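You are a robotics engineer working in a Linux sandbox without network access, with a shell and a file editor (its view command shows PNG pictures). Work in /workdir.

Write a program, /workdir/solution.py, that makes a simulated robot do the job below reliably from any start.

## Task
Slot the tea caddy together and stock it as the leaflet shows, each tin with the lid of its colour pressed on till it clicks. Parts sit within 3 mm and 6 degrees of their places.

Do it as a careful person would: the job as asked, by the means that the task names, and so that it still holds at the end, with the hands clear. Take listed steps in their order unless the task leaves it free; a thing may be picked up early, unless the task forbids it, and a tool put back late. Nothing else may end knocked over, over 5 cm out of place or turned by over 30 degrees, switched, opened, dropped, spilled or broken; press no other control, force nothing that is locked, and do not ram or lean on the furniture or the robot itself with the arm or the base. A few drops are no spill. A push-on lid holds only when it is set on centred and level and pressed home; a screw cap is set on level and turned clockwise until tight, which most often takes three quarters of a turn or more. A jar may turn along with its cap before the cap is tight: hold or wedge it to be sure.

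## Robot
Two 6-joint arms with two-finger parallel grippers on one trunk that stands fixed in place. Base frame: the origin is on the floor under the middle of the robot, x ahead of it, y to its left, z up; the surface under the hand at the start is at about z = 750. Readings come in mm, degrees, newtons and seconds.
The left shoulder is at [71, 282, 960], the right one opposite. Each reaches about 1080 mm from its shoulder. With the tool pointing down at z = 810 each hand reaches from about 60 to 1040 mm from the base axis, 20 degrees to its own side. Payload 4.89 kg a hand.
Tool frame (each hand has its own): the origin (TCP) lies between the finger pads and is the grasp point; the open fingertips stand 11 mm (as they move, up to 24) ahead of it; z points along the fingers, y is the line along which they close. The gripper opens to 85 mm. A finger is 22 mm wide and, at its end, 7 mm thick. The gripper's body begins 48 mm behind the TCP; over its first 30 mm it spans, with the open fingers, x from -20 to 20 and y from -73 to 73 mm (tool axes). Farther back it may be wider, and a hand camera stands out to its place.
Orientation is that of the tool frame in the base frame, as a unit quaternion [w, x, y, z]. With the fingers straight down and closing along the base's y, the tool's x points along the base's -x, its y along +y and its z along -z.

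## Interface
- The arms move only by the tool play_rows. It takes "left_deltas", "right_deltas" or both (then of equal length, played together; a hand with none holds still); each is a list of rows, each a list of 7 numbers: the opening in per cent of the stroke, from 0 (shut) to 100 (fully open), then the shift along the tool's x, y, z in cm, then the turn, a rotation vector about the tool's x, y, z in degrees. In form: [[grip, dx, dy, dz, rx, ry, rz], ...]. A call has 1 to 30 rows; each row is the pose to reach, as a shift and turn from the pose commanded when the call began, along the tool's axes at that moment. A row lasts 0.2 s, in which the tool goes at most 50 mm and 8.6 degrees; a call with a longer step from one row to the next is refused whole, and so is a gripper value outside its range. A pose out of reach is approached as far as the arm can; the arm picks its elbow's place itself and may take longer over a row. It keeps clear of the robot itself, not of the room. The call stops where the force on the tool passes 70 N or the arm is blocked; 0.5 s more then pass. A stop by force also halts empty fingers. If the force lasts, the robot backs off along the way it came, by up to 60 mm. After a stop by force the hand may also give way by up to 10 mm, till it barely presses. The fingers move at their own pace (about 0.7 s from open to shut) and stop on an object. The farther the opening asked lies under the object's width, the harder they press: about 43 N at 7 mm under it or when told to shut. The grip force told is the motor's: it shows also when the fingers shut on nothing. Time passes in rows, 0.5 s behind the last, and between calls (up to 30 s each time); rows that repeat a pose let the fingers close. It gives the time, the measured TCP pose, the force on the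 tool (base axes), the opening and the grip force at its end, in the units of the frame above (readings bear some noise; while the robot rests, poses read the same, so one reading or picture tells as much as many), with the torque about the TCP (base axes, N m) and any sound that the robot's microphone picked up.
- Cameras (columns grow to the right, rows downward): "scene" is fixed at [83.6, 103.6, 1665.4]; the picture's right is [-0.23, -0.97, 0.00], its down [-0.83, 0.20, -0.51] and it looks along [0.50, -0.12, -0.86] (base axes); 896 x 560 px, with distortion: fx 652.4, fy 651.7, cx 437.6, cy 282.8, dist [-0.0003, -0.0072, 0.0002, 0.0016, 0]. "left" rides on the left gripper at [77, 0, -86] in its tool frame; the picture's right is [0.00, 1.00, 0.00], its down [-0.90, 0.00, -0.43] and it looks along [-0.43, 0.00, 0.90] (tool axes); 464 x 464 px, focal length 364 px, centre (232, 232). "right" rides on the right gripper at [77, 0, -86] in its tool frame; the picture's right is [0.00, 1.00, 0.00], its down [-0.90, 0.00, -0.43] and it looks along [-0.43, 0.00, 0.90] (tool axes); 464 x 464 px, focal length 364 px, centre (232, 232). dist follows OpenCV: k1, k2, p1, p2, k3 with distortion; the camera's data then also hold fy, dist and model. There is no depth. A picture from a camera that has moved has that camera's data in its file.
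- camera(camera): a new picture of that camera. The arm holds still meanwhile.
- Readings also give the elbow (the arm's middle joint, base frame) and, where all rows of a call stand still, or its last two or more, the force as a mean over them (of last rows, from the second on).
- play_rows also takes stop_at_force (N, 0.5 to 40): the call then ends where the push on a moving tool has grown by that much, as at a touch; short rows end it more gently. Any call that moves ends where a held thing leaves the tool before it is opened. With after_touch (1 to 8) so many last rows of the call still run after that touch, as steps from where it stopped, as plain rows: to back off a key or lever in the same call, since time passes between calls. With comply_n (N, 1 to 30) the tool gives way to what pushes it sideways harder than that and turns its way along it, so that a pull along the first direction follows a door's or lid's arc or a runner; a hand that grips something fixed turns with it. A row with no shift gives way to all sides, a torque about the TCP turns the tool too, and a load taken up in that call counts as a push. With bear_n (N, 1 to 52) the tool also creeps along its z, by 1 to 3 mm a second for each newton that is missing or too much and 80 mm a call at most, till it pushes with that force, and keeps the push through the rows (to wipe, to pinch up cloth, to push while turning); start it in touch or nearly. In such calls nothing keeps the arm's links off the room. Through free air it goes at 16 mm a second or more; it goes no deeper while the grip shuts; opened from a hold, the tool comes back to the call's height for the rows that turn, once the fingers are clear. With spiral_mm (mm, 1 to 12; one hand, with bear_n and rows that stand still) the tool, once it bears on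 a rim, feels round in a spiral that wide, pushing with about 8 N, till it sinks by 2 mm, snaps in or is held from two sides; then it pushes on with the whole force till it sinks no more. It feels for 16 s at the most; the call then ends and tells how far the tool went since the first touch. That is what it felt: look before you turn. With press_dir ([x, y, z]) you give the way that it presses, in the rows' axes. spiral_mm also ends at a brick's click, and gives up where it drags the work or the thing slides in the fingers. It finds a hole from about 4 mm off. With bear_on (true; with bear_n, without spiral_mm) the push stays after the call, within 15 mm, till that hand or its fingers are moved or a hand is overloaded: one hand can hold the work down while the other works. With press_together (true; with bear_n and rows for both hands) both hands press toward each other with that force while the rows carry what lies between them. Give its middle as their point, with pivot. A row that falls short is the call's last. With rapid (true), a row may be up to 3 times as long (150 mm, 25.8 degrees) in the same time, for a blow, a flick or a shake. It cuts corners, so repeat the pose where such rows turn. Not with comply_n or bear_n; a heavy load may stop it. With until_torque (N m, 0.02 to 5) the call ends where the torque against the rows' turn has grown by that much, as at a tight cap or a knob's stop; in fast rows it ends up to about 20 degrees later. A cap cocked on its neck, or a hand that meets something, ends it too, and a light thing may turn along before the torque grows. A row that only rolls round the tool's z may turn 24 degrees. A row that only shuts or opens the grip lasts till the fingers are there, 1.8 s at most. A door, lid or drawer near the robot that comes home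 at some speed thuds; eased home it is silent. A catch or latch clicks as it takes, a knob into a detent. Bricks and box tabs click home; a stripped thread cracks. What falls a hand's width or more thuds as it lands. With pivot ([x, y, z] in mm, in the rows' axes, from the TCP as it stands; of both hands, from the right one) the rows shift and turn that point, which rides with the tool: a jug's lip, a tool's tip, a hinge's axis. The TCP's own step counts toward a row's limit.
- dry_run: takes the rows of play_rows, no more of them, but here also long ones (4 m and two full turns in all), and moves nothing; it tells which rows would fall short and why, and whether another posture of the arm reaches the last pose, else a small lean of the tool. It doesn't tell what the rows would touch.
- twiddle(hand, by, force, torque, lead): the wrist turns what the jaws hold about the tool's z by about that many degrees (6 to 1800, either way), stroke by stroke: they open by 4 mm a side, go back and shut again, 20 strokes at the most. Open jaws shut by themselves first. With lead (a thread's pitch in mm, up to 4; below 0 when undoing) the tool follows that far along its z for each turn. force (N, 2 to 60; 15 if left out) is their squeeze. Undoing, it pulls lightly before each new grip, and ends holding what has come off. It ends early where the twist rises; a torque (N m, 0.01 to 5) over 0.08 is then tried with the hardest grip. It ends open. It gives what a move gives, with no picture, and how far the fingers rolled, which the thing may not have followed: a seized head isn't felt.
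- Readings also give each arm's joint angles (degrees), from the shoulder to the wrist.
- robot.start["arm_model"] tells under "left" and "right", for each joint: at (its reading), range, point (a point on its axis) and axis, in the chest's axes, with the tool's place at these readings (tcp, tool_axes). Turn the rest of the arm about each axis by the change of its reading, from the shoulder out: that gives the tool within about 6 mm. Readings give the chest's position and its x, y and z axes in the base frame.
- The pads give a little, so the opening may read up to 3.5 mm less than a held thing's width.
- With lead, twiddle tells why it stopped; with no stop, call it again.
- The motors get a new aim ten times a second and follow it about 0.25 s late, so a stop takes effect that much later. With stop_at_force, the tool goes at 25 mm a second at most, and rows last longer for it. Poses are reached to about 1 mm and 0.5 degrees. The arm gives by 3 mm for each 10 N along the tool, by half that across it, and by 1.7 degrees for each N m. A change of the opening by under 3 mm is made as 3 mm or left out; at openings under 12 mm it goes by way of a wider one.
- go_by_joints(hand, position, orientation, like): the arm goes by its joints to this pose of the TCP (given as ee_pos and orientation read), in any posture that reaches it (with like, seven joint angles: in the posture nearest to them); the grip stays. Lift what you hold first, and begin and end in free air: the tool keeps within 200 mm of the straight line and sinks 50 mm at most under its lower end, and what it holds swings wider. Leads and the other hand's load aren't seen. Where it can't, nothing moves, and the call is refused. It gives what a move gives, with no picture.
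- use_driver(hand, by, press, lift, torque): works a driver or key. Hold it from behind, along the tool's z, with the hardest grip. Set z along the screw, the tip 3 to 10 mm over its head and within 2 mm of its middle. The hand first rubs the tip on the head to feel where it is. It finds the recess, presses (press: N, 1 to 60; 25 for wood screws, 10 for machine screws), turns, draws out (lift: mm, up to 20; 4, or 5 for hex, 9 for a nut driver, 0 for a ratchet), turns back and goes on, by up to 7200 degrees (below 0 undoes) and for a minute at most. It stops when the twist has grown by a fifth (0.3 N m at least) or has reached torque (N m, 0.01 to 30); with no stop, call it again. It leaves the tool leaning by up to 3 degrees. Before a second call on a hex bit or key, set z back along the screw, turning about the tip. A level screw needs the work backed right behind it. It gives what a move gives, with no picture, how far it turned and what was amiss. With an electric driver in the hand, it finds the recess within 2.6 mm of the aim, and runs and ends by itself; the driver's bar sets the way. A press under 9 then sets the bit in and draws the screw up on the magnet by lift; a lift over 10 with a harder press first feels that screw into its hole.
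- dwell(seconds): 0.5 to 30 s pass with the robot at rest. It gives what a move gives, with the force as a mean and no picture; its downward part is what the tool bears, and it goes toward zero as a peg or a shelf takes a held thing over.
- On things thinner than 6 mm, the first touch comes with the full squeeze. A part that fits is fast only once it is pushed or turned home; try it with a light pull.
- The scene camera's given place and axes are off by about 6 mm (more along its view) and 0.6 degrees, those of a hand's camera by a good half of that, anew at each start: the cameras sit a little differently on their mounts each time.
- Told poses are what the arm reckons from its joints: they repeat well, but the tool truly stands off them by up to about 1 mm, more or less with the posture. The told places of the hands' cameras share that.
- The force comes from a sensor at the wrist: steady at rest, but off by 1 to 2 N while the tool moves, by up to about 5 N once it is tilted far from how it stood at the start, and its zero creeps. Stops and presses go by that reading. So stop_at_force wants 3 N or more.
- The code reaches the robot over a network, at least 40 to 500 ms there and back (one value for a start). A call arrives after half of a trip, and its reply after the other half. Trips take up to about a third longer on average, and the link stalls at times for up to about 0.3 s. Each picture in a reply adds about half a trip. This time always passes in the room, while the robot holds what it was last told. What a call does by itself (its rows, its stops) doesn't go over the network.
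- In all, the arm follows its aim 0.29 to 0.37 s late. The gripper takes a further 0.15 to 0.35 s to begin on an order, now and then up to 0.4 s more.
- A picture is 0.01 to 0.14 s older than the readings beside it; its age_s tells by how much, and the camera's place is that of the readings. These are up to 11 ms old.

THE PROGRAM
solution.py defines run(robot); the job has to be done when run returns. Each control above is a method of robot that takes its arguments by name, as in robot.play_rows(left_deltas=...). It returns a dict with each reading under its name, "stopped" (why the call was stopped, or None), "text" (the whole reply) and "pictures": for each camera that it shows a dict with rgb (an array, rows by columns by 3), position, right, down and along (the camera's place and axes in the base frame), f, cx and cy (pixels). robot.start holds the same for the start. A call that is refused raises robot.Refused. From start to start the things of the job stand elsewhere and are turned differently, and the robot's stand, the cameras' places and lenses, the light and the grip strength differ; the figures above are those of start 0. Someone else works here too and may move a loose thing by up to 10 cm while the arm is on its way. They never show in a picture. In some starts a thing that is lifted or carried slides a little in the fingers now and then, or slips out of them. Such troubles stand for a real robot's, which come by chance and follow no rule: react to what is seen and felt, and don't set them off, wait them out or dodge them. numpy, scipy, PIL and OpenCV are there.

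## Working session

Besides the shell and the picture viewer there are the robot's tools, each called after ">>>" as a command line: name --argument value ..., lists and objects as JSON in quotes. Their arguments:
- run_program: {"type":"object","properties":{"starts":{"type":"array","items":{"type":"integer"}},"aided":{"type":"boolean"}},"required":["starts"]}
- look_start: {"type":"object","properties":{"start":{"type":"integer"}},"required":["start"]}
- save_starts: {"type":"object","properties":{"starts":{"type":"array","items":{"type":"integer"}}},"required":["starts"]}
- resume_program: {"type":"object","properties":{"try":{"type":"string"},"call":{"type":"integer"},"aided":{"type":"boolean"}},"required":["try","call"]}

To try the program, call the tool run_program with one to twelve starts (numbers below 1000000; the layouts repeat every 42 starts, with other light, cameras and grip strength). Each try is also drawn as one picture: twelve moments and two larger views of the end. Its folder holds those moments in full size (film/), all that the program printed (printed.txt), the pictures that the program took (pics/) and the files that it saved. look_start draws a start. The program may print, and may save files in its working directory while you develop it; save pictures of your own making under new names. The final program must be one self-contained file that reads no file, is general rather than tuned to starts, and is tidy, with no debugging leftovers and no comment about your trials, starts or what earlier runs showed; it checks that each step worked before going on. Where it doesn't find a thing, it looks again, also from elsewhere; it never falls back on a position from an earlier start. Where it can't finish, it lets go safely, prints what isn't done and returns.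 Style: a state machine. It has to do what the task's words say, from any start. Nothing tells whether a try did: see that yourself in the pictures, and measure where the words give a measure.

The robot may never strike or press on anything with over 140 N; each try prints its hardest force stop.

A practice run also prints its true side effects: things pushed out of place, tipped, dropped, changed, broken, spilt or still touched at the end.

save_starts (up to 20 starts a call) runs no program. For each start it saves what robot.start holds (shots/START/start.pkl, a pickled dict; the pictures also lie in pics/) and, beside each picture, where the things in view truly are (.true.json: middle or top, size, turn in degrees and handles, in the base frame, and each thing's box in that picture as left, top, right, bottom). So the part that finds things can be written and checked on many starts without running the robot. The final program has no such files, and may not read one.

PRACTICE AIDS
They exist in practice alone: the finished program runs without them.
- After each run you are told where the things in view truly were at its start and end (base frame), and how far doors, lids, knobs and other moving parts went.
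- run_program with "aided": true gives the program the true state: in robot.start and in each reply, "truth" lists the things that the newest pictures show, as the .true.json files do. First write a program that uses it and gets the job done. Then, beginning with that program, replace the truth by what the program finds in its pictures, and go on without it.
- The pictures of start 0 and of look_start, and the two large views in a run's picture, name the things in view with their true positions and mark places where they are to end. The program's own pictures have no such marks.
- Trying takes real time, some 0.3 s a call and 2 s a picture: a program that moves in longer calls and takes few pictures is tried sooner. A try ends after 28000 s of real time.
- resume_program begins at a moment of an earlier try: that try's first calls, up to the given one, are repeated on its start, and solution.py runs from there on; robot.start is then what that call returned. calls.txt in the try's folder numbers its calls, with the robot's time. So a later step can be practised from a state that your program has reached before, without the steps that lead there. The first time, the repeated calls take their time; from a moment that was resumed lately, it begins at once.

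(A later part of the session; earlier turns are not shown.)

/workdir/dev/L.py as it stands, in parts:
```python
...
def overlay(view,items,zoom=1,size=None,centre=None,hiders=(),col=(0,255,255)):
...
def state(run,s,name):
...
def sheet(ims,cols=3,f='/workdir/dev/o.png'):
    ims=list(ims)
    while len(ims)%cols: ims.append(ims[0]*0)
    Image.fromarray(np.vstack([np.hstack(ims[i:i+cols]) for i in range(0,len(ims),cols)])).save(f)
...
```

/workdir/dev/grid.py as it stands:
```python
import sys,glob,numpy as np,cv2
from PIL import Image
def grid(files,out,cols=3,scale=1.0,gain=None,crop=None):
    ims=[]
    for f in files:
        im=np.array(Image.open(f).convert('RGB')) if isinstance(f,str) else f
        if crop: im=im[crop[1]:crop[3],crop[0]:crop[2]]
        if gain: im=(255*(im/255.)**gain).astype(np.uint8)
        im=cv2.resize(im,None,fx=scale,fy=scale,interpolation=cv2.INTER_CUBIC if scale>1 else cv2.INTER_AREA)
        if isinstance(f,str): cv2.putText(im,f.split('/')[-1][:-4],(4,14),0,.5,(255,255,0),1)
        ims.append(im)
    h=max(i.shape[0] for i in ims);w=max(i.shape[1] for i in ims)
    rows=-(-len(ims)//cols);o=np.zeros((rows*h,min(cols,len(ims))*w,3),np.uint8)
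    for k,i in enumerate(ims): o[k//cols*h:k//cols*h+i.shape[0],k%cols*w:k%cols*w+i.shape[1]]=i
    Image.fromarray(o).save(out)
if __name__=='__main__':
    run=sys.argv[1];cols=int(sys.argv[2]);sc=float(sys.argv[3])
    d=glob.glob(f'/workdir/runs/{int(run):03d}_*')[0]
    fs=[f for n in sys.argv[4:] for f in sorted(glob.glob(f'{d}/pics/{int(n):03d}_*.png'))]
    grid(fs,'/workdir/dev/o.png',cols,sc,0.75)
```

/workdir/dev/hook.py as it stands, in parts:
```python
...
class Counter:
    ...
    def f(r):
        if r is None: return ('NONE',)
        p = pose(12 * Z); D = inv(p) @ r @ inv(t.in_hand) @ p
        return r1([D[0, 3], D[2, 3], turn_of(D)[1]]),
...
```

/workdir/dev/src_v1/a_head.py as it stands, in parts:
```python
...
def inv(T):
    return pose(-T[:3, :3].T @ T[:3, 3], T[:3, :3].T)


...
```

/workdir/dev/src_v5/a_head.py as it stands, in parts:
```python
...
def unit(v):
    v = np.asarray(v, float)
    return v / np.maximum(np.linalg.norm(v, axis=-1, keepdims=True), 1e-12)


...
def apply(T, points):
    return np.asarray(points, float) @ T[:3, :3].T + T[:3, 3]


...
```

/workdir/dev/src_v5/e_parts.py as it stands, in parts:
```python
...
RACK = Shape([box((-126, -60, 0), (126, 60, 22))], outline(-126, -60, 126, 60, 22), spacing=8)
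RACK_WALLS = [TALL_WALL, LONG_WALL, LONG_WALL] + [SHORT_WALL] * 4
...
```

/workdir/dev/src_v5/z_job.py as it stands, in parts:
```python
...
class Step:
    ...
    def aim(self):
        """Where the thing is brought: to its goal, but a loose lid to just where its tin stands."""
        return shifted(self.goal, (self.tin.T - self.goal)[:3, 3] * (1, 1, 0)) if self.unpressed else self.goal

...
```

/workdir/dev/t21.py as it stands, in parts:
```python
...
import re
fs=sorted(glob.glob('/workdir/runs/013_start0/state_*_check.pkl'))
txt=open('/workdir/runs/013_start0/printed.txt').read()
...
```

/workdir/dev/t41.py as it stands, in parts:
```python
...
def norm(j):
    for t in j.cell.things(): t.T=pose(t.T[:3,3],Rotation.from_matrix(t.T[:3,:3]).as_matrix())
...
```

>>> run_program --starts '[4,6,8,10,11,14,16,17]'

```text
start 4: the program ran to its end; ended at 1026 s after 461 calls; force stops 0; side effects: none; picture: runs/025_start4/film.png
truly, at the start (base frame, mm): caddy base middle [474.0, 92.0, 760.0], turned -45.0 degrees; short wall middle [643.0, 262.0, 785.0], turned 45.0 degrees; short wall middle [668.0, 238.0, 785.0], turned 45.0 degrees; short wall middle [692.0, 214.0, 785.0], turned 45.0 degrees; short wall middle [716.0, 189.0, 785.0], turned 45.0 degrees; long wall middle [619.0, 286.0, 780.0], turned 45.0 degrees; long wall middle [595.0, 310.0, 780.0], turned 45.0 degrees; tall wall middle [571.0, 334.0, 810.0], turned 45.0 degrees; green tea tin middle [725.0, -67.0, 793.0], turned -45.0 degrees; red tea tin middle [817.0, -9.0, 793.0], turned -33.0 degrees; yellow tea tin middle [660.0, 4.0, 793.0], turned 84.0 degrees; white pot middle [983.0, 40.0, 794.0], turned -34.0 degrees; white name clip middle [623.0, -238.0,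 755.0], turned -169.0 degrees; brown pot middle [850.0, 147.0, 794.0], turned 139.0 degrees; brown name clip middle [590.0, 153.0, 760.0], turned -169.0 degrees; blue pot middle [725.0, 53.0, 800.0], turned -45.0 degrees
truly, at the end (base frame, mm): caddy base middle [473.0, 91.0, 760.0], turned -45.0 degrees; short wall middle [545.0, 20.0, 787.0], turned 45.0 degrees; short wall middle [497.0, 67.0, 787.0], turned 45.0 degrees; short wall middle [449.0, 115.0, 787.0], turned 45.0 degrees; short wall middle [400.0, 163.0, 787.0], turned 45.0 degrees; long wall middle [425.0, 43.0, 792.0], turned -45.0 degrees; long wall middle [473.0, 91.0, 792.0], turned -45.0 degrees; tall wall middle [520.0, 140.0, 822.0], turned -45.0 degrees; green tea tin middle [450.0, 163.0, 807.0], turned -45.0 degrees; red tea tin middle [498.0, 116.0, 807.0], turned -33.0 degrees; yellow tea tin middle [546.0, 66.0, 807.0], turned 86.0 degrees; white pot middle [401.0, 115.0, 814.0], turned -18.0 degrees; white name clip middle [376.0, 91.0, 807.0], turned 135.0 degrees; brown pot middle [450.0, 68.0, 814.0], turned 124.0 degrees; brown name clip middle [426.0, 43.0, 807.0], turned -45.0 degrees; blue pot middle [498.0, 19.0, 814.0], turned -45.0 degrees
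The caddy is put together and stocked.
461 calls replan@227 recover@329 survey@332

start 6: the program ran to its end; ended at 942 s after 430 calls; force stops 0; side effects: none; picture: runs/025_start6/film.png
truly, at the start (base frame, mm): caddy base middle [562.0, 71.0, 760.0], turned -47.0 degrees; short wall middle [748.0, 226.0, 785.0], turned 47.0 degrees; short wall middle [773.0, 203.0, 785.0], turned 47.0 degrees; short wall middle [798.0, 180.0, 785.0], turned 47.0 degrees; short wall middle [823.0, 157.0, 785.0], turned 47.0 degrees; long wall middle [723.0, 250.0, 780.0], turned 47.0 degrees; long wall middle [698.0, 273.0, 780.0], turned 47.0 degrees; tall wall middle [674.0, 296.0, 810.0], turned 47.0 degrees; green tea tin middle [816.0, -105.0, 793.0], turned -44.0 degrees; red tea tin middle [916.0, 107.0, 787.0], turned -175.0 degrees; yellow tea tin middle [706.0, -107.0, 793.0], turned 171.0 degrees; white pot middle [1028.0, -125.0, 794.0], turned 158.0 degrees; white name clip middle [666.0, -189.0, 766.0], turned 10.0 degrees; brown pot middle [739.0, -32.0, 800.0], turned 46.0 degrees; brown name clip middle [898.0, 33.0, 760.0], turned 110.0 degrees; blue pot middle [1019.0, -19.0, 794.0], turned -113.0 degrees
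truly, at the end (base frame, mm): caddy base middle [562.0, 71.0, 760.0], turned -47.0 degrees; short wall middle [632.0, -4.0, 787.0], turned 43.0 degrees; short wall middle [585.0, 46.0, 787.0], turned 43.0 degrees; short wall middle [539.0, 95.0, 787.0], turned 43.0 degrees; short wall middle [492.0, 145.0, 787.0], turned 43.0 degrees; long wall middle [513.0, 24.0, 792.0], turned 133.0 degrees; long wall middle [562.0, 71.0, 792.0], turned 133.0 degrees; tall wall middle [612.0, 117.0, 822.0], turned 133.0 degrees; green tea tin middle [542.0, 145.0, 807.0], turned -16.0 degrees; red tea tin middle [587.0, 93.0, 807.0], turned -132.0 degrees; yellow tea tin middle [635.0, 44.0, 807.0], turned 139.0 degrees; white pot middle [491.0, 97.0, 814.0], turned 171.0 degrees; white name clip middle [466.0, 73.0, 807.0], turned -47.0 degrees; brown pot middle [538.0, 48.0, 814.0], turned 90.0 degrees; brown name clip middle [513.0, 24.0, 807.0], turned 134.0 degrees; blue pot middle [584.0, -3.0, 814.0], turned -24.0 degrees
The caddy is put together and stocked.
430 calls

start 8: the program ran to its end; ended at 1001 s after 455 calls; force stops 0; side effects: none; picture: runs/025_start8/film.png
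truly, at the start (base frame, mm): caddy base middle [452.0, 100.0, 760.0], turned -45.0 degrees; short wall middle [649.0, 265.0, 785.0], turned 41.0 degrees; short wall middle [671.0, 239.0, 785.0], turned 41.0 degrees; short wall middle [694.0, 213.0, 785.0], turned 41.0 degrees; short wall middle [716.0, 188.0, 785.0], turned 41.0 degrees; long wall middle [627.0, 290.0, 780.0], turned 41.0 degrees; long wall middle [604.0, 316.0, 780.0], turned 41.0 degrees; tall wall middle [582.0, 342.0, 810.0], turned 41.0 degrees; green tea tin middle [725.0, -67.0, 793.0], turned -45.0 degrees; red tea tin middle [757.0, -240.0, 791.0], turned -37.0 degrees; yellow tea tin middle [522.0, -137.0, 790.0], turned -36.0 degrees; white pot middle [839.0, -177.0, 797.0], turned -92.0 degrees; white name clip middle [922.0, -24.0, 760.0], turned -153.0 degrees; brown pot middle [980.0, 51.0, 794.0], turned -141.0 degrees; brown name clip middle [906.0, 170.0, 760.0], turned 37.0 degrees; blue pot middle [828.0, 180.0, 794.0], turned 27.0 degrees
truly, at the end (base frame, mm): caddy base middle [453.0, 102.0, 760.0], turned -45.0 degrees; short wall middle [526.0, 31.0, 787.0], turned 45.0 degrees; short wall middle [477.0, 79.0, 787.0], turned 45.0 degrees; short wall middle [428.0, 126.0, 787.0], turned 45.0 degrees; short wall middle [380.0, 174.0, 787.0], turned 45.0 degrees; long wall middle [405.0, 54.0, 792.0], turned -44.0 degrees; long wall middle [452.0, 103.0, 792.0], turned -44.0 degrees; tall wall middle [500.0, 151.0, 822.0], turned -44.0 degrees; green tea tin middle [429.0, 175.0, 807.0], turned -44.0 degrees; red tea tin middle [476.0, 126.0, 807.0], turned 99.0 degrees; yellow tea tin middle [525.0, 79.0, 807.0], turned -50.0 degrees; white pot middle [380.0,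 125.0, 814.0], turned -16.0 degrees; white name clip middle [357.0, 102.0, 807.0], turned -44.0 degrees; brown pot middle [429.0, 77.0, 814.0], turned -35.0 degrees; brown name clip middle [403.0, 56.0, 807.0], turned -44.0 degrees; blue pot middle [478.0, 31.0, 814.0], turned 43.0 degrees
Not done: brown name clip (the brown name clip cannot be got at).
455 calls recover@433 recover@436 recover@439 recover@442 recover@445 recover@448 recover@453

start 10: the program ran to its end; ended at 1123 s after 457 calls; force stops 0; side effects: none; picture: runs/025_start10/film.png
truly, at the start (base frame, mm): caddy base middle [464.0, 105.0, 760.0], turned -45.0 degrees; short wall middle [636.0, 257.0, 785.0], turned 43.0 degrees; short wall middle [659.0, 232.0, 785.0], turned 43.0 degrees; short wall middle [682.0, 208.0, 785.0], turned 43.0 degrees; short wall middle [706.0, 183.0, 785.0], turned 43.0 degrees; long wall middle [612.0, 282.0, 780.0], turned 43.0 degrees; long wall middle [589.0, 307.0, 780.0], turned 43.0 degrees; tall wall middle [566.0, 331.0, 810.0], turned 43.0 degrees; green tea tin middle [725.0, -67.0, 793.0], turned -45.0 degrees; red tea tin middle [925.0, 73.0, 787.0], turned 83.0 degrees; yellow tea tin middle [686.0, -292.0, 791.0], turned -46.0 degrees; white pot middle [806.0, -95.0, 800.0], turned 34.0 degrees; white name clip middle [970.0, 20.0, 760.0], turned 12.0 degrees; brown pot middle [810.0, 35.0, 798.0], turned -72.0 degrees; brown name clip middle [768.0, 142.0, 760.0], turned 172.0 degrees; blue pot middle [833.0, -190.0, 794.0], turned -126.0 degrees
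truly, at the end (base frame, mm): caddy base middle [464.0, 106.0, 760.0], turned -45.0 degrees; short wall middle [536.0, 33.0, 787.0], turned 45.0 degrees; short wall middle [489.0, 81.0, 787.0], turned 45.0 degrees; short wall middle [441.0, 130.0, 787.0], turned 45.0 degrees; short wall middle [393.0, 178.0, 787.0], turned 45.0 degrees; long wall middle [417.0, 57.0, 792.0], turned -45.0 degrees; long wall middle [465.0, 105.0, 792.0], turned -46.0 degrees; tall wall middle [513.0, 153.0, 822.0], turned -46.0 degrees; green tea tin middle [442.0, 177.0, 807.0], turned -30.0 degrees; red tea tin middle [490.0, 128.0, 807.0], turned 83.0 degrees; yellow tea tin middle [537.0, 82.0, 807.0], turned 116.0 degrees; white pot middle [394.0, 130.0, 814.0], turned 38.0 degrees; white name clip middle [369.0, 106.0, 807.0], turned 135.0 degrees; brown pot middle [440.0, 82.0, 814.0], turned -28.0 degrees; brown name clip middle [416.0, 57.0, 807.0], turned 134.0 degrees; blue pot middle [489.0, 33.0, 814.0], turned -22.0 degrees
The caddy is put together and stocked.
457 calls recover@394 survey@397

start 11: the program ran to its end; ended at 977 s after 434 calls; force stops 0; side effects: none; picture: runs/025_start11/film.png
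truly, at the start (base frame, mm): caddy base middle [452.0, 172.0, 760.0], turned -39.0 degrees; short wall middle [643.0, 332.0, 785.0], turned 45.0 degrees; short wall middle [668.0, 308.0, 785.0], turned 45.0 degrees; short wall middle [692.0, 284.0, 785.0], turned 45.0 degrees; short wall middle [716.0, 260.0, 785.0], turned 45.0 degrees; long wall middle [619.0, 356.0, 780.0], turned 45.0 degrees; long wall middle [595.0, 380.0, 780.0], turned 45.0 degrees; tall wall middle [571.0, 404.0, 810.0], turned 45.0 degrees; green tea tin middle [725.0, 4.0, 793.0], turned -45.0 degrees; red tea tin middle [705.0, -234.0, 790.0], turned -102.0 degrees; yellow tea tin middle [665.0, 64.0, 793.0], turned -45.0 degrees; white pot middle [899.0, -42.0, 794.0], turned -105.0 degrees; white name clip middle [583.0, 235.0, 760.0], turned -61.0 degrees; brown pot middle [932.0, 129.0, 794.0], turned -88.0 degrees; brown name clip middle [648.0, -127.0, 766.0], turned 162.0 degrees; blue pot middle [692.0, 136.0, 800.0], turned -55.0 degrees
truly, at the end (base frame, mm): caddy base middle [451.0, 171.0, 760.0], turned -39.0 degrees; short wall middle [532.0, 108.0, 787.0], turned 51.0 degrees; short wall middle [479.0, 150.0, 787.0], turned 51.0 degrees; short wall middle [425.0, 193.0, 787.0], turned 51.0 degrees; short wall middle [372.0, 235.0, 787.0], turned 51.0 degrees; long wall middle [410.0, 118.0, 792.0], turned -39.0 degrees; long wall middle [452.0, 172.0, 792.0], turned -39.0 degrees; tall wall middle [494.0, 225.0, 822.0], turned -39.0 degrees; green tea tin middle [421.0, 242.0, 807.0], turned -38.0 degrees; red tea tin middle [474.0, 199.0, 807.0], turned 54.0 degrees; yellow tea tin middle [527.0, 155.0, 807.0], turned -69.0 degrees; white pot middle [378.0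, 187.0, 814.0], turned -68.0 degrees; white name clip middle [357.0, 160.0, 807.0], turned 142.0 degrees; brown pot middle [432.0, 145.0, 814.0], turned -22.0 degrees; brown name clip middle [411.0, 117.0, 807.0], turned 141.0 degrees; blue pot middle [484.0, 102.0, 814.0], turned -34.0 degrees
The caddy is put together and stocked.
434 calls

start 14: the program ran to its end; ended at 723 s after 321 calls; force stops 0; side effects: none; picture: runs/025_start14/film.png
truly, at the start (base frame, mm): caddy base middle [438.0, 94.0, 760.0], turned -47.0 degrees; short wall middle [643.0, 262.0, 785.0], turned 45.0 degrees; short wall middle [668.0, 238.0, 785.0], turned 45.0 degrees; short wall middle [692.0, 214.0, 785.0], turned 45.0 degrees; short wall middle [716.0, 189.0, 785.0], turned 45.0 degrees; long wall middle [619.0, 286.0, 780.0], turned 45.0 degrees; long wall middle [595.0, 310.0, 780.0], turned 45.0 degrees; tall wall middle [571.0, 334.0, 810.0], turned 45.0 degrees; green tea tin middle [725.0, -67.0, 793.0], turned -45.0 degrees; red tea tin middle [953.0, -56.0, 787.0], turned -118.0 degrees; yellow tea tin middle [809.0, 109.0, 787.0], turned -144.0 degrees; white pot middle [830.0, -55.0, 800.0], turned -145.0 degrees; white name clip middle [564.0, -176.0, 755.0], turned 96.0 degrees; brown pot middle [762.0, 32.0, 800.0], turned 56.0 degrees; brown name clip middle [655.0, -88.0, 766.0], turned 36.0 degrees; blue pot middle [915.0, 69.0, 794.0], turned -44.0 degrees
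truly, at the end (base frame, mm): caddy base middle [437.0, 94.0, 760.0], turned -47.0 degrees; short wall middle [507.0, 19.0, 787.0], turned 43.0 degrees; short wall middle [460.0, 69.0, 787.0], turned 43.0 degrees; short wall middle [414.0, 119.0, 787.0], turned 43.0 degrees; short wall middle [368.0, 168.0, 787.0], turned 43.0 degrees; long wall middle [388.0, 47.0, 792.0], turned 133.0 degrees; long wall middle [611.0, 298.0, 774.0], turned 52.0 degrees; tall wall middle [664.0, 240.0, 811.0], turned 45.0 degrees; green tea tin middle [725.0, -67.0, 793.0], turned -45.0 degrees; red tea tin middle [953.0, -56.0, 787.0], turned -118.0 degrees; yellow tea tin middle [809.0, 109.0, 787.0], turned -144.0 degrees; white pot middle [830.0, -55.0, 800.0], turned -145.0 degrees; white name clip middle [564.0, -176.0, 755.0], turned 96.0 degrees; brown pot middle [762.0, 32.0, 800.0], turned 56.0 degrees; brown name clip middle [655.0, -88.0, 766.0], turned 36.0 degrees; blue pot middle [915.0, 69.0, 794.0], turned -44.0 degrees
Not done: long wall, tall wall, white name clip, brown name clip, blue name clip, green tin, red tin, yellow tin, green lid, red lid, yellow lid, white pot, brown pot, blue pot (the long wall is not to be found).
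321 calls recover@174 survey@178 survey@187 survey@204 survey@232 survey@248 survey@276 survey@292

start 16: the program ran to its end; ended at 1322 s after 558 calls; force stops 0; side effects: none; picture: runs/025_start16/film.png
truly, at the start (base frame, mm): caddy base middle [504.0, 23.0, 760.0], turned -50.0 degrees; short wall middle [714.0, 191.0, 785.0], turned 45.0 degrees; short wall middle [738.0, 167.0, 785.0], turned 45.0 degrees; short wall middle [762.0, 143.0, 785.0], turned 45.0 degrees; short wall middle [786.0, 119.0, 785.0], turned 45.0 degrees; long wall middle [690.0, 215.0, 780.0], turned 45.0 degrees; long wall middle [666.0, 239.0, 780.0], turned 45.0 degrees; tall wall middle [642.0, 263.0, 810.0], turned 45.0 degrees; green tea tin middle [795.0, -138.0, 793.0], turned -45.0 degrees; red tea tin middle [856.0, -198.0, 793.0], turned -45.0 degrees; yellow tea tin middle [904.0, -134.0, 793.0], turned -141.0 degrees; white pot middle [970.0, 73.0, 794.0], turned -41.0 degrees; white name clip middle [573.0, -185.0, 760.0], turned -175.0 degrees; brown pot middle [976.0, -200.0, 794.0], turned -161.0 degrees; brown name clip middle [681.0, -291.0, 755.0], turned 164.0 degrees; blue pot middle [894.0, -38.0, 797.0], turned -34.0 degrees
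truly, at the end (base frame, mm): caddy base middle [504.0, 22.0, 760.0], turned -51.0 degrees; short wall middle [568.0, -57.0, 787.0], turned 39.0 degrees; short wall middle [525.0, -4.0, 787.0], turned 39.0 degrees; short wall middle [482.0, 48.0, 787.0], turned 39.0 degrees; short wall middle [439.0, 101.0, 787.0], turned 39.0 degrees; long wall middle [451.0, -22.0, 792.0], turned 129.0 degrees; long wall middle [503.0, 22.0, 792.0], turned 129.0 degrees; tall wall middle [556.0, 65.0, 822.0], turned 129.0 degrees; green tea tin middle [486.0, 97.0, 807.0], turned -8.0 degrees; red tea tin middle [530.0, 41.0, 807.0], turned 39.0 degrees; yellow tea tin middle [574.0, -9.0, 807.0], turned -11.0 degrees; white pot middle [435.0, 53.0, 814.0], turned -32.0 degrees; white name clip middle [407.0, 32.0, 807.0], turned 129.0 degrees; brown pot middle [477.0, -1.0, 814.0], turned -61.0 degrees; brown name clip middle [452.0, -23.0, 807.0], turned 129.0 degrees; blue pot middle [1038.0, 83.0, 775.0], turned -148.0 degrees
Not done: blue pot (the blue pot cannot be got at).
558 calls recover@470 survey@471 recover@483 recover@490 recover@497 recover@504 recover@511 recover@518 recover@525 recover@532 recover@539 recover@546 recover@553

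start 17: the program ran to its end; ended at 1070 s after 454 calls; force stops 0; side effects: none; picture: runs/025_start17/film.png
truly, at the start (base frame, mm): caddy base middle [515.0, -6.0, 760.0], turned -45.0 degrees; short wall middle [679.0, 156.0, 785.0], turned 45.0 degrees; short wall middle [703.0, 132.0, 785.0], turned 45.0 degrees; short wall middle [727.0, 107.0, 785.0], turned 45.0 degrees; short wall middle [751.0, 83.0, 785.0], turned 45.0 degrees; long wall middle [655.0, 180.0, 780.0], turned 45.0 degrees; long wall middle [631.0, 204.0, 780.0], turned 45.0 degrees; tall wall middle [607.0, 228.0, 810.0], turned 45.0 degrees; green tea tin middle [760.0, -173.0, 793.0], turned -45.0 degrees; red tea tin middle [822.0, 36.0, 787.0], turned -17.0 degrees; yellow tea tin middle [903.0, -8.0, 787.0], turned 67.0 degrees; white pot middle [963.0, -119.0, 794.0], turned 42.0 degrees; white name clip middle [560.0, -206.0, 766.0], turned -135.0 degrees; brown pot middle [872.0, -277.0, 797.0], turned 43.0 degrees; brown name clip middle [852.0, -111.0, 766.0], turned 97.0 degrees; blue pot middle [940.0, -243.0, 794.0], turned 86.0 degrees
truly, at the end (base frame, mm): caddy base middle [515.0, -6.0, 760.0], turned -45.0 degrees; short wall middle [586.0, -79.0, 787.0], turned 45.0 degrees; short wall middle [538.0, -31.0, 787.0], turned 45.0 degrees; short wall middle [491.0, 17.0, 787.0], turned 45.0 degrees; short wall middle [443.0, 66.0, 787.0], turned 45.0 degrees; long wall middle [467.0, -55.0, 792.0], turned 135.0 degrees; long wall middle [514.0, -7.0, 792.0], turned 135.0 degrees; tall wall middle [562.0, 41.0, 822.0], turned 135.0 degrees; green tea tin middle [491.0, 65.0, 807.0], turned -4.0 degrees; red tea tin middle [540.0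, 16.0, 807.0], turned -3.0 degrees; yellow tea tin middle [588.0, -31.0, 807.0], turned -159.0 degrees; white pot middle [441.0, 17.0, 814.0], turned 87.0 degrees; white name clip middle [419.0, -7.0, 807.0], turned 135.0 degrees; brown pot middle [490.0, -31.0, 814.0], turned 162.0 degrees; brown name clip middle [467.0, -54.0, 807.0], turned 135.0 degrees; blue pot middle [539.0, -79.0, 814.0], turned -154.0 degrees
The caddy is put together and stocked.
454 calls
```

```bash
cd /workdir; python dev/sum.py 25
```

```text
025_start10 worst 2.0 stopovers 2: yellow lid off 2.4,-0.0,0.0; recover@394 white pot is no longer where it was; survey@397 white pot?; [0.97 , 0]
025_start11 worst 2.2 stopovers 1: red lid grope; red lid off 2.5,-0.0,0.0
025_start14 worst 0 stopovers 1: recover@174 long wall slipped; survey@178 long wall?; [0.27 , 9]; [0.24 , 8]; survey@187 long wall?; [0.22 , 7]; survey@204 long wall?; [0.23 , 6]; survey@232 long wall?; [0.22 , 6]; survey@248 long wall?; [0.2 , 5]; survey@276 long wall?; [0.23 , 5]; survey@292 long wall?; [0.19  10]
025_start16 worst 2.1 stopovers 3: heard 470 thud; recover@470 blue pot slipped; survey@471 blue pot?; [0.78  90]; recover@483 blue pot cannot be got at; recover@490 blue pot cannot be got at; recover@497 blue pot cannot be got at; recover@504 blue pot cannot be got at; recover@511 blue pot cannot be got at; recover@518 blue pot cannot be got at; recover@525 blue pot cannot be got at; recover@532 blue pot cannot be got at; recover@539 blue pot cannot be got at; recover@546 blue pot cannot be got at; recover@553 blue pot cannot be got at
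025_start17 worst 1.8 stopovers 1: yellow tin off 2.3,-0.0,0.0
025_start4 worst 2.0 stopovers 3: replan@227 white name clip; recover@329 yellow tin slipped; survey@332 yellow tin?; [0.88  93]
025_start6 worst 1.9 stopovers 1: 
025_start8 worst 1.9 stopovers 2: long wall 176 stopped in row 2 (left hand): it sank and bears again, or is held from two sid; blue pot off 2.6,-0.0,0.0; recover@433 brown name clip cannot be got at; recover@436 brown name clip cannot be got at; recover@439 brown name clip cannot be got at; recover@442 brown name clip cannot be got at; recover@445 brown name clip cannot be got at; recover@448 brown name clip cannot be got at; recover@453 brown name clip cannot be got at
```

```bash
cd /workdir/dev; sed -n '/sight brown name clip/,/sight blue name/p;/^review/,/^recover/p' ../runs/025_start8/log.txt | head -40; cat > t50.py <<'E'
from L import *
j=state(25,14,'184_find') if glob.glob('/workdir/runs/025_start14/state_184_find*') else state(25,14,sorted(glob.glob('/workdir/runs/025_start14/state_*find_stock*'))[1]);c=j.cell
P=np.array([611,298,774.]);ims=[overlay(v,[(RACK,c.rack.T)],1.5,440,P) for v in j.views[:3]]
j=state(25,16,'490_recover');c=j.cell;p=j.thing
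print(p.T,p.middle,apply(inv(c.table.T),p.middle),c.table.T[:3,:3].T@p.T[:3,2],c.left.shoulder,np.linalg.norm(p.middle-c.left.shoulder))
ims+=[overlay(v,[(p.shape,p.T)],1,440,p.middle) for v in j.views[:3]]
sheet(ims,3)
E
python t50.py; sed -n '/sight long wall/,$p' ../runs/025_start14/log.txt | head -50 | tail -26
```

```text
sight brown name clip call 218 pic 61 t 452 
   fit brown name clip 1 1.0 [0.6, 0.0]
   slot None
   slot 0.012
   plan left final 7.8 lean 0 open 22.0
   fit_level 1 0.88 [0.5, 0.2]
   fit brown name clip 2 0.87 [0.2, 0.4]
   fit_held [0.6, -0.3, -0.8]
   follow base True [0.9, 0.1]
   feel 6 True 0.9 [0.1, -0.2, 1.4]
   feel 25 True 0.6 [0.3, -0.3, 1.7]
   fit_level 1 0.74 [1.9, 0.0]
   fit brown name clip 1 0.66 [5.2, 1.0]
   error [1.9, -0.0, 0.0] True
sight blue name clip call 237 pic 65 t 507 
review blue pot call 421 pic 108 t 912 
   fit_level 2 0.98 [0.8, 0.1]
   fit white name clip 2 0.98 [1.3, 0.9]
   fit_level 2 0.72 [3.1, 0.0]
   fit brown name clip 2 0.69 [2.9, 1.5]
   fit_level 1 0.75 [2.9, 0.0]
   fit brown name clip 1 0.92 [1.0, 2.7]
   fit_level 2 0.71 [2.6, 0.0]
   fit brown name clip 2 0.77 [1.5, 2.0]
   error [2.6, -0.0, 0.0] False
sight brown name clip call 429 pic 112 t 927 
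sight brown name clip call 429 pic 112 t 927 
   fit brown name clip 1 0.74 [2.4, 6.4]
   fit brown name clip 1 0.74 [2.4, 6.4]
   fit brown name clip 2 0.71 [1.4, 1.7]
   fit brown name clip 2 0.71 [1.4, 1.7]
   slot None
   slot None
   slot 0.018
   slot 0.018
recover brown name clip call 433 pic 114 t 935 the brown name clip cannot be got at
recover brown name clip call 433 pic 114 t 935 the brown name clip cannot be got at
sight brown name clip call 434 pic 114 t 942 
   fit brown name clip 1 0.84 [1.3, 2.2]
   slot None
[[  -0.85   -0.     -0.53 1062.01]
 [  -0.53   -0.      0.85   47.05]
 [  -0.      1.      0.    774.57]
 [   0.      0.      0.      1.  ]] [1043.55   76.79  774.57] [512.97 539.54  25.  ] [-0.97  0.23  0.  ] [ 60.2 420.2 960. ] 1057.9681311680706
   fit long wall 1 0.95 [0.4, 0.3]
   plan left final 5.3 lean 0 open 16.0
   fit_level 1 0.98 [0.3, 0.1]
   fit long wall 2 0.97 [0.3, 0.4]
   STOP 174 stopped in row 6 (left hand): the held thing left the tool; the commanded pose is now the measured one []
recover long wall call 174 pic 52 t 367 the long wall slipped out of the fingers
   feel 25 False 0.0 [0.4, 0.2, -0.4]
sight long wall call 176 pic 52 t 372 
   follow rack True [1.3, 0.0]
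   fit long wall 1 0.19 [9.4, 1.7]
survey long wall call 178 pic 53 t 376 the long wall is not to be found
   find long wall 3 0.27 ([133.3, 431.0, 8.4], 9)
   find long wall 4 0.24 ([132.6, 431.1, 6.5], 8)
survey long wall call 187 pic 57 t 392 the long wall is not to be found
   find long wall 12 0.22 ([134.3, 431.5, 5.1], 7)
survey long wall call 204 pic 65 t 423 the long wall is not to be found
   find long wall 23 0.23 ([134.0, 431.5, 4.9], 6)
survey long wall call 232 pic 76 t 501 the long wall is not to be found
   find long wall 8 0.22 ([131.4, 427.5, 7.7], 6)
survey long wall call 248 pic 84 t 531 the long wall is not to be found
   find long wall 19 0.2 ([131.9, 427.6, 7.6], 5)
survey long wall call 276 pic 95 t 609 the long wall is not to be found
   find long wall 8 0.23 ([131.8, 427.2, 9.1], 5)
survey long wall call 292 pic 103 t 637 the long wall is not to be found
   find long wall 19 0.19 ([132.9, 429.7, 7.9], 10)
finish long wall call 320 pic 114 t 715 
```

View /workdir/dev/o.png

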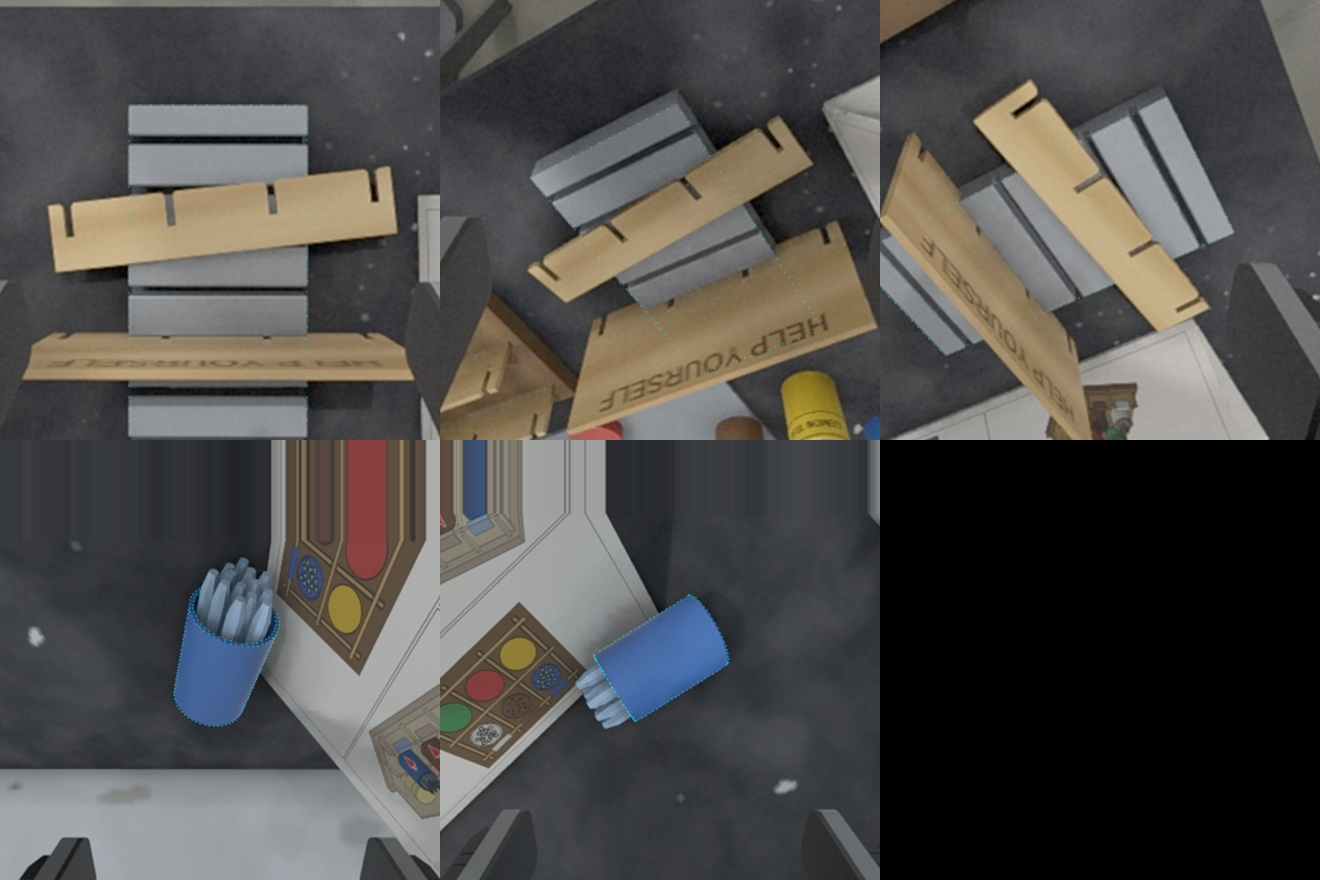

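```bash
cd /workdir/dev; cat > t51.py <<'E'
from L import *
import collections,os
rows=collections.defaultdict(list)
for d in sorted(sum([glob.glob(f'/workdir/runs/{r:03d}_*') for r in map(int,sys.argv[1:])],[])):
    fs=sorted(glob.glob(d+'/state_*'),key=lambda f:int(f.split('_')[-2 if 'find_stock' not in f else -3]))
    for a,b in zip(fs,fs[1:]):
        if not a.endswith('check.pkl'): continue
        j=state(0,0,a)
        if not j.final or j.thing.shape in RACK_WALLS: continue
        k=state(0,0,b);i=j.steps.index(j.step);s2=k.steps[i]
        if s2.thing.T is None: continue
        R=j.arm.aim[:3,:3];x=unit(R[:,0]*(1,1,0));y=np.cross(Z,x)
        pre=(j.thing.T-j.step.goal)[:3,3];post=(s2.thing.T-s2.goal)[:3,3];bs=(k.cell.base.T-j.cell.base.T)[:3,3]
        lean=np.degrees(np.arcsin(-R[2,0]))
        rows[j.thing.name.split()[-1]].append((pre@x,pre@y,post@x,post@y,bs@x,bs@y,lean,j.arm.side))
for n,r in rows.items():
    r=np.array(r);print(n,len(r),'mean',r.mean(0),'\n   sd',r.std(0));print('   corr post x with pre x, base x, lean:',np.array([np.corrcoef(r[:,2],r[:,i])[0,1] for i in (0,4,6)]),' y:',np.array([np.corrcoef(r[:,3],r[:,i])[0,1] for i in (1,5)]))
pickle.dump(rows,open('/tmp/rows.pkl','wb'))
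E
python t51.py 19 20 25
```

```text
clip 56 mean [-0.17 -0.24 -0.29 -0.03  0.05 -0.14 -1.16  0.71] 
   sd [ 0.81  0.46  0.81  0.35  0.38  0.38 16.37  0.7 ]
   corr post x with pre x, base x, lean: [ 0.53 -0.24 -0.04]  y: [ 0.44 -0.35]
tin 55 mean [ 0.09  0.18  0.65  0.22 -0.03 -0.01  7.47  0.89] 
   sd [ 0.52  0.51  1.03  0.56  0.24  0.16 19.73  0.45]
   corr post x with pre x, base x, lean: [ 0.24 -0.41  0.32]  y: [ 0.41 -0.35]
lid 54 mean [ 0.42  0.55  0.39  0.37  0.01 -0.02  9.41  0.44] 
   sd [ 1.22  0.99  1.    0.94  0.23  0.22 16.65  0.9 ]
   corr post x with pre x, base x, lean: [0.83 0.08 0.03]  y: [ 0.82 -0.12]
pot 46 mean [-0.09  0.19 -0.02  0.26  0.03 -0.05 11.47  0.61] 
   sd [ 0.53  0.46  0.66  0.46  0.33  0.23 22.62  0.79]
   corr post x with pre x, base x, lean: [ 0.3  -0.12  0.28]  y: [ 0.73 -0.19]
```

```bash
cd /workdir; ls; wc -l src/*.py; ls dev | head -100; ls runs | tail -30
```

```text
build.sh
dev
pics
runs
shots
solution.py
src
start0
    90 src/a_head.py
   111 src/b_solid.py
   285 src/c_arm.py
   286 src/d_view.py
    99 src/e_parts.py
    77 src/f_find.py
   194 src/g_stock.py
   322 src/h_cell.py
   194 src/i_plan.py
   511 src/z_job.py
  2169 total
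L.py
cal6.npy
e1.py
e2.py
e3.py
e4.py
e5.py
exp_dry.py
geo.py
grid.py
hook.py
hook_drop.py
kin0.py
m.py
m0.png
m12.png
m16.png
m20.png
m24.png
m28.png
m4.png
m8.png
meas.py
mont.py
o.png
o2.png
src_v1
src_v2
src_v3
src_v4
src_v5
sub.py
sum.py
t10.py
t11.py
t12.py
t13.py
t14.py
t15.py
t16.py
t17.py
t18.py
t19.py
t2.py
t20.py
t21.py
t22.py
t23.py
t24.py
t3.py
t30.py
t31.py
t32.py
t33.py
t34.py
t35.py
t36.py
t37.py
t38.py
t4.py
t40.py
t41.py
t42.py
t43.py
t44.py
t45.py
t46.py
t47.py
t48.py
t49.py
t5.py
t50.py
t51.py
t6.py
t7.py
t8.py
t9.py
t_cal.py
worlds
xlib.py
017_start20
017_start7
018_start12
018_start20
018_start3
018_start7
019_start1
019_start19
019_start22
019_start26
019_start5
020_start1
020_start13
020_start15
020_start20
020_start29
020_start9
021_start9
022_start20
023_start9
024_start2
024_start3
025_start10
025_start11
025_start14
025_start16
025_start17
025_start4
025_start6
025_start8
```

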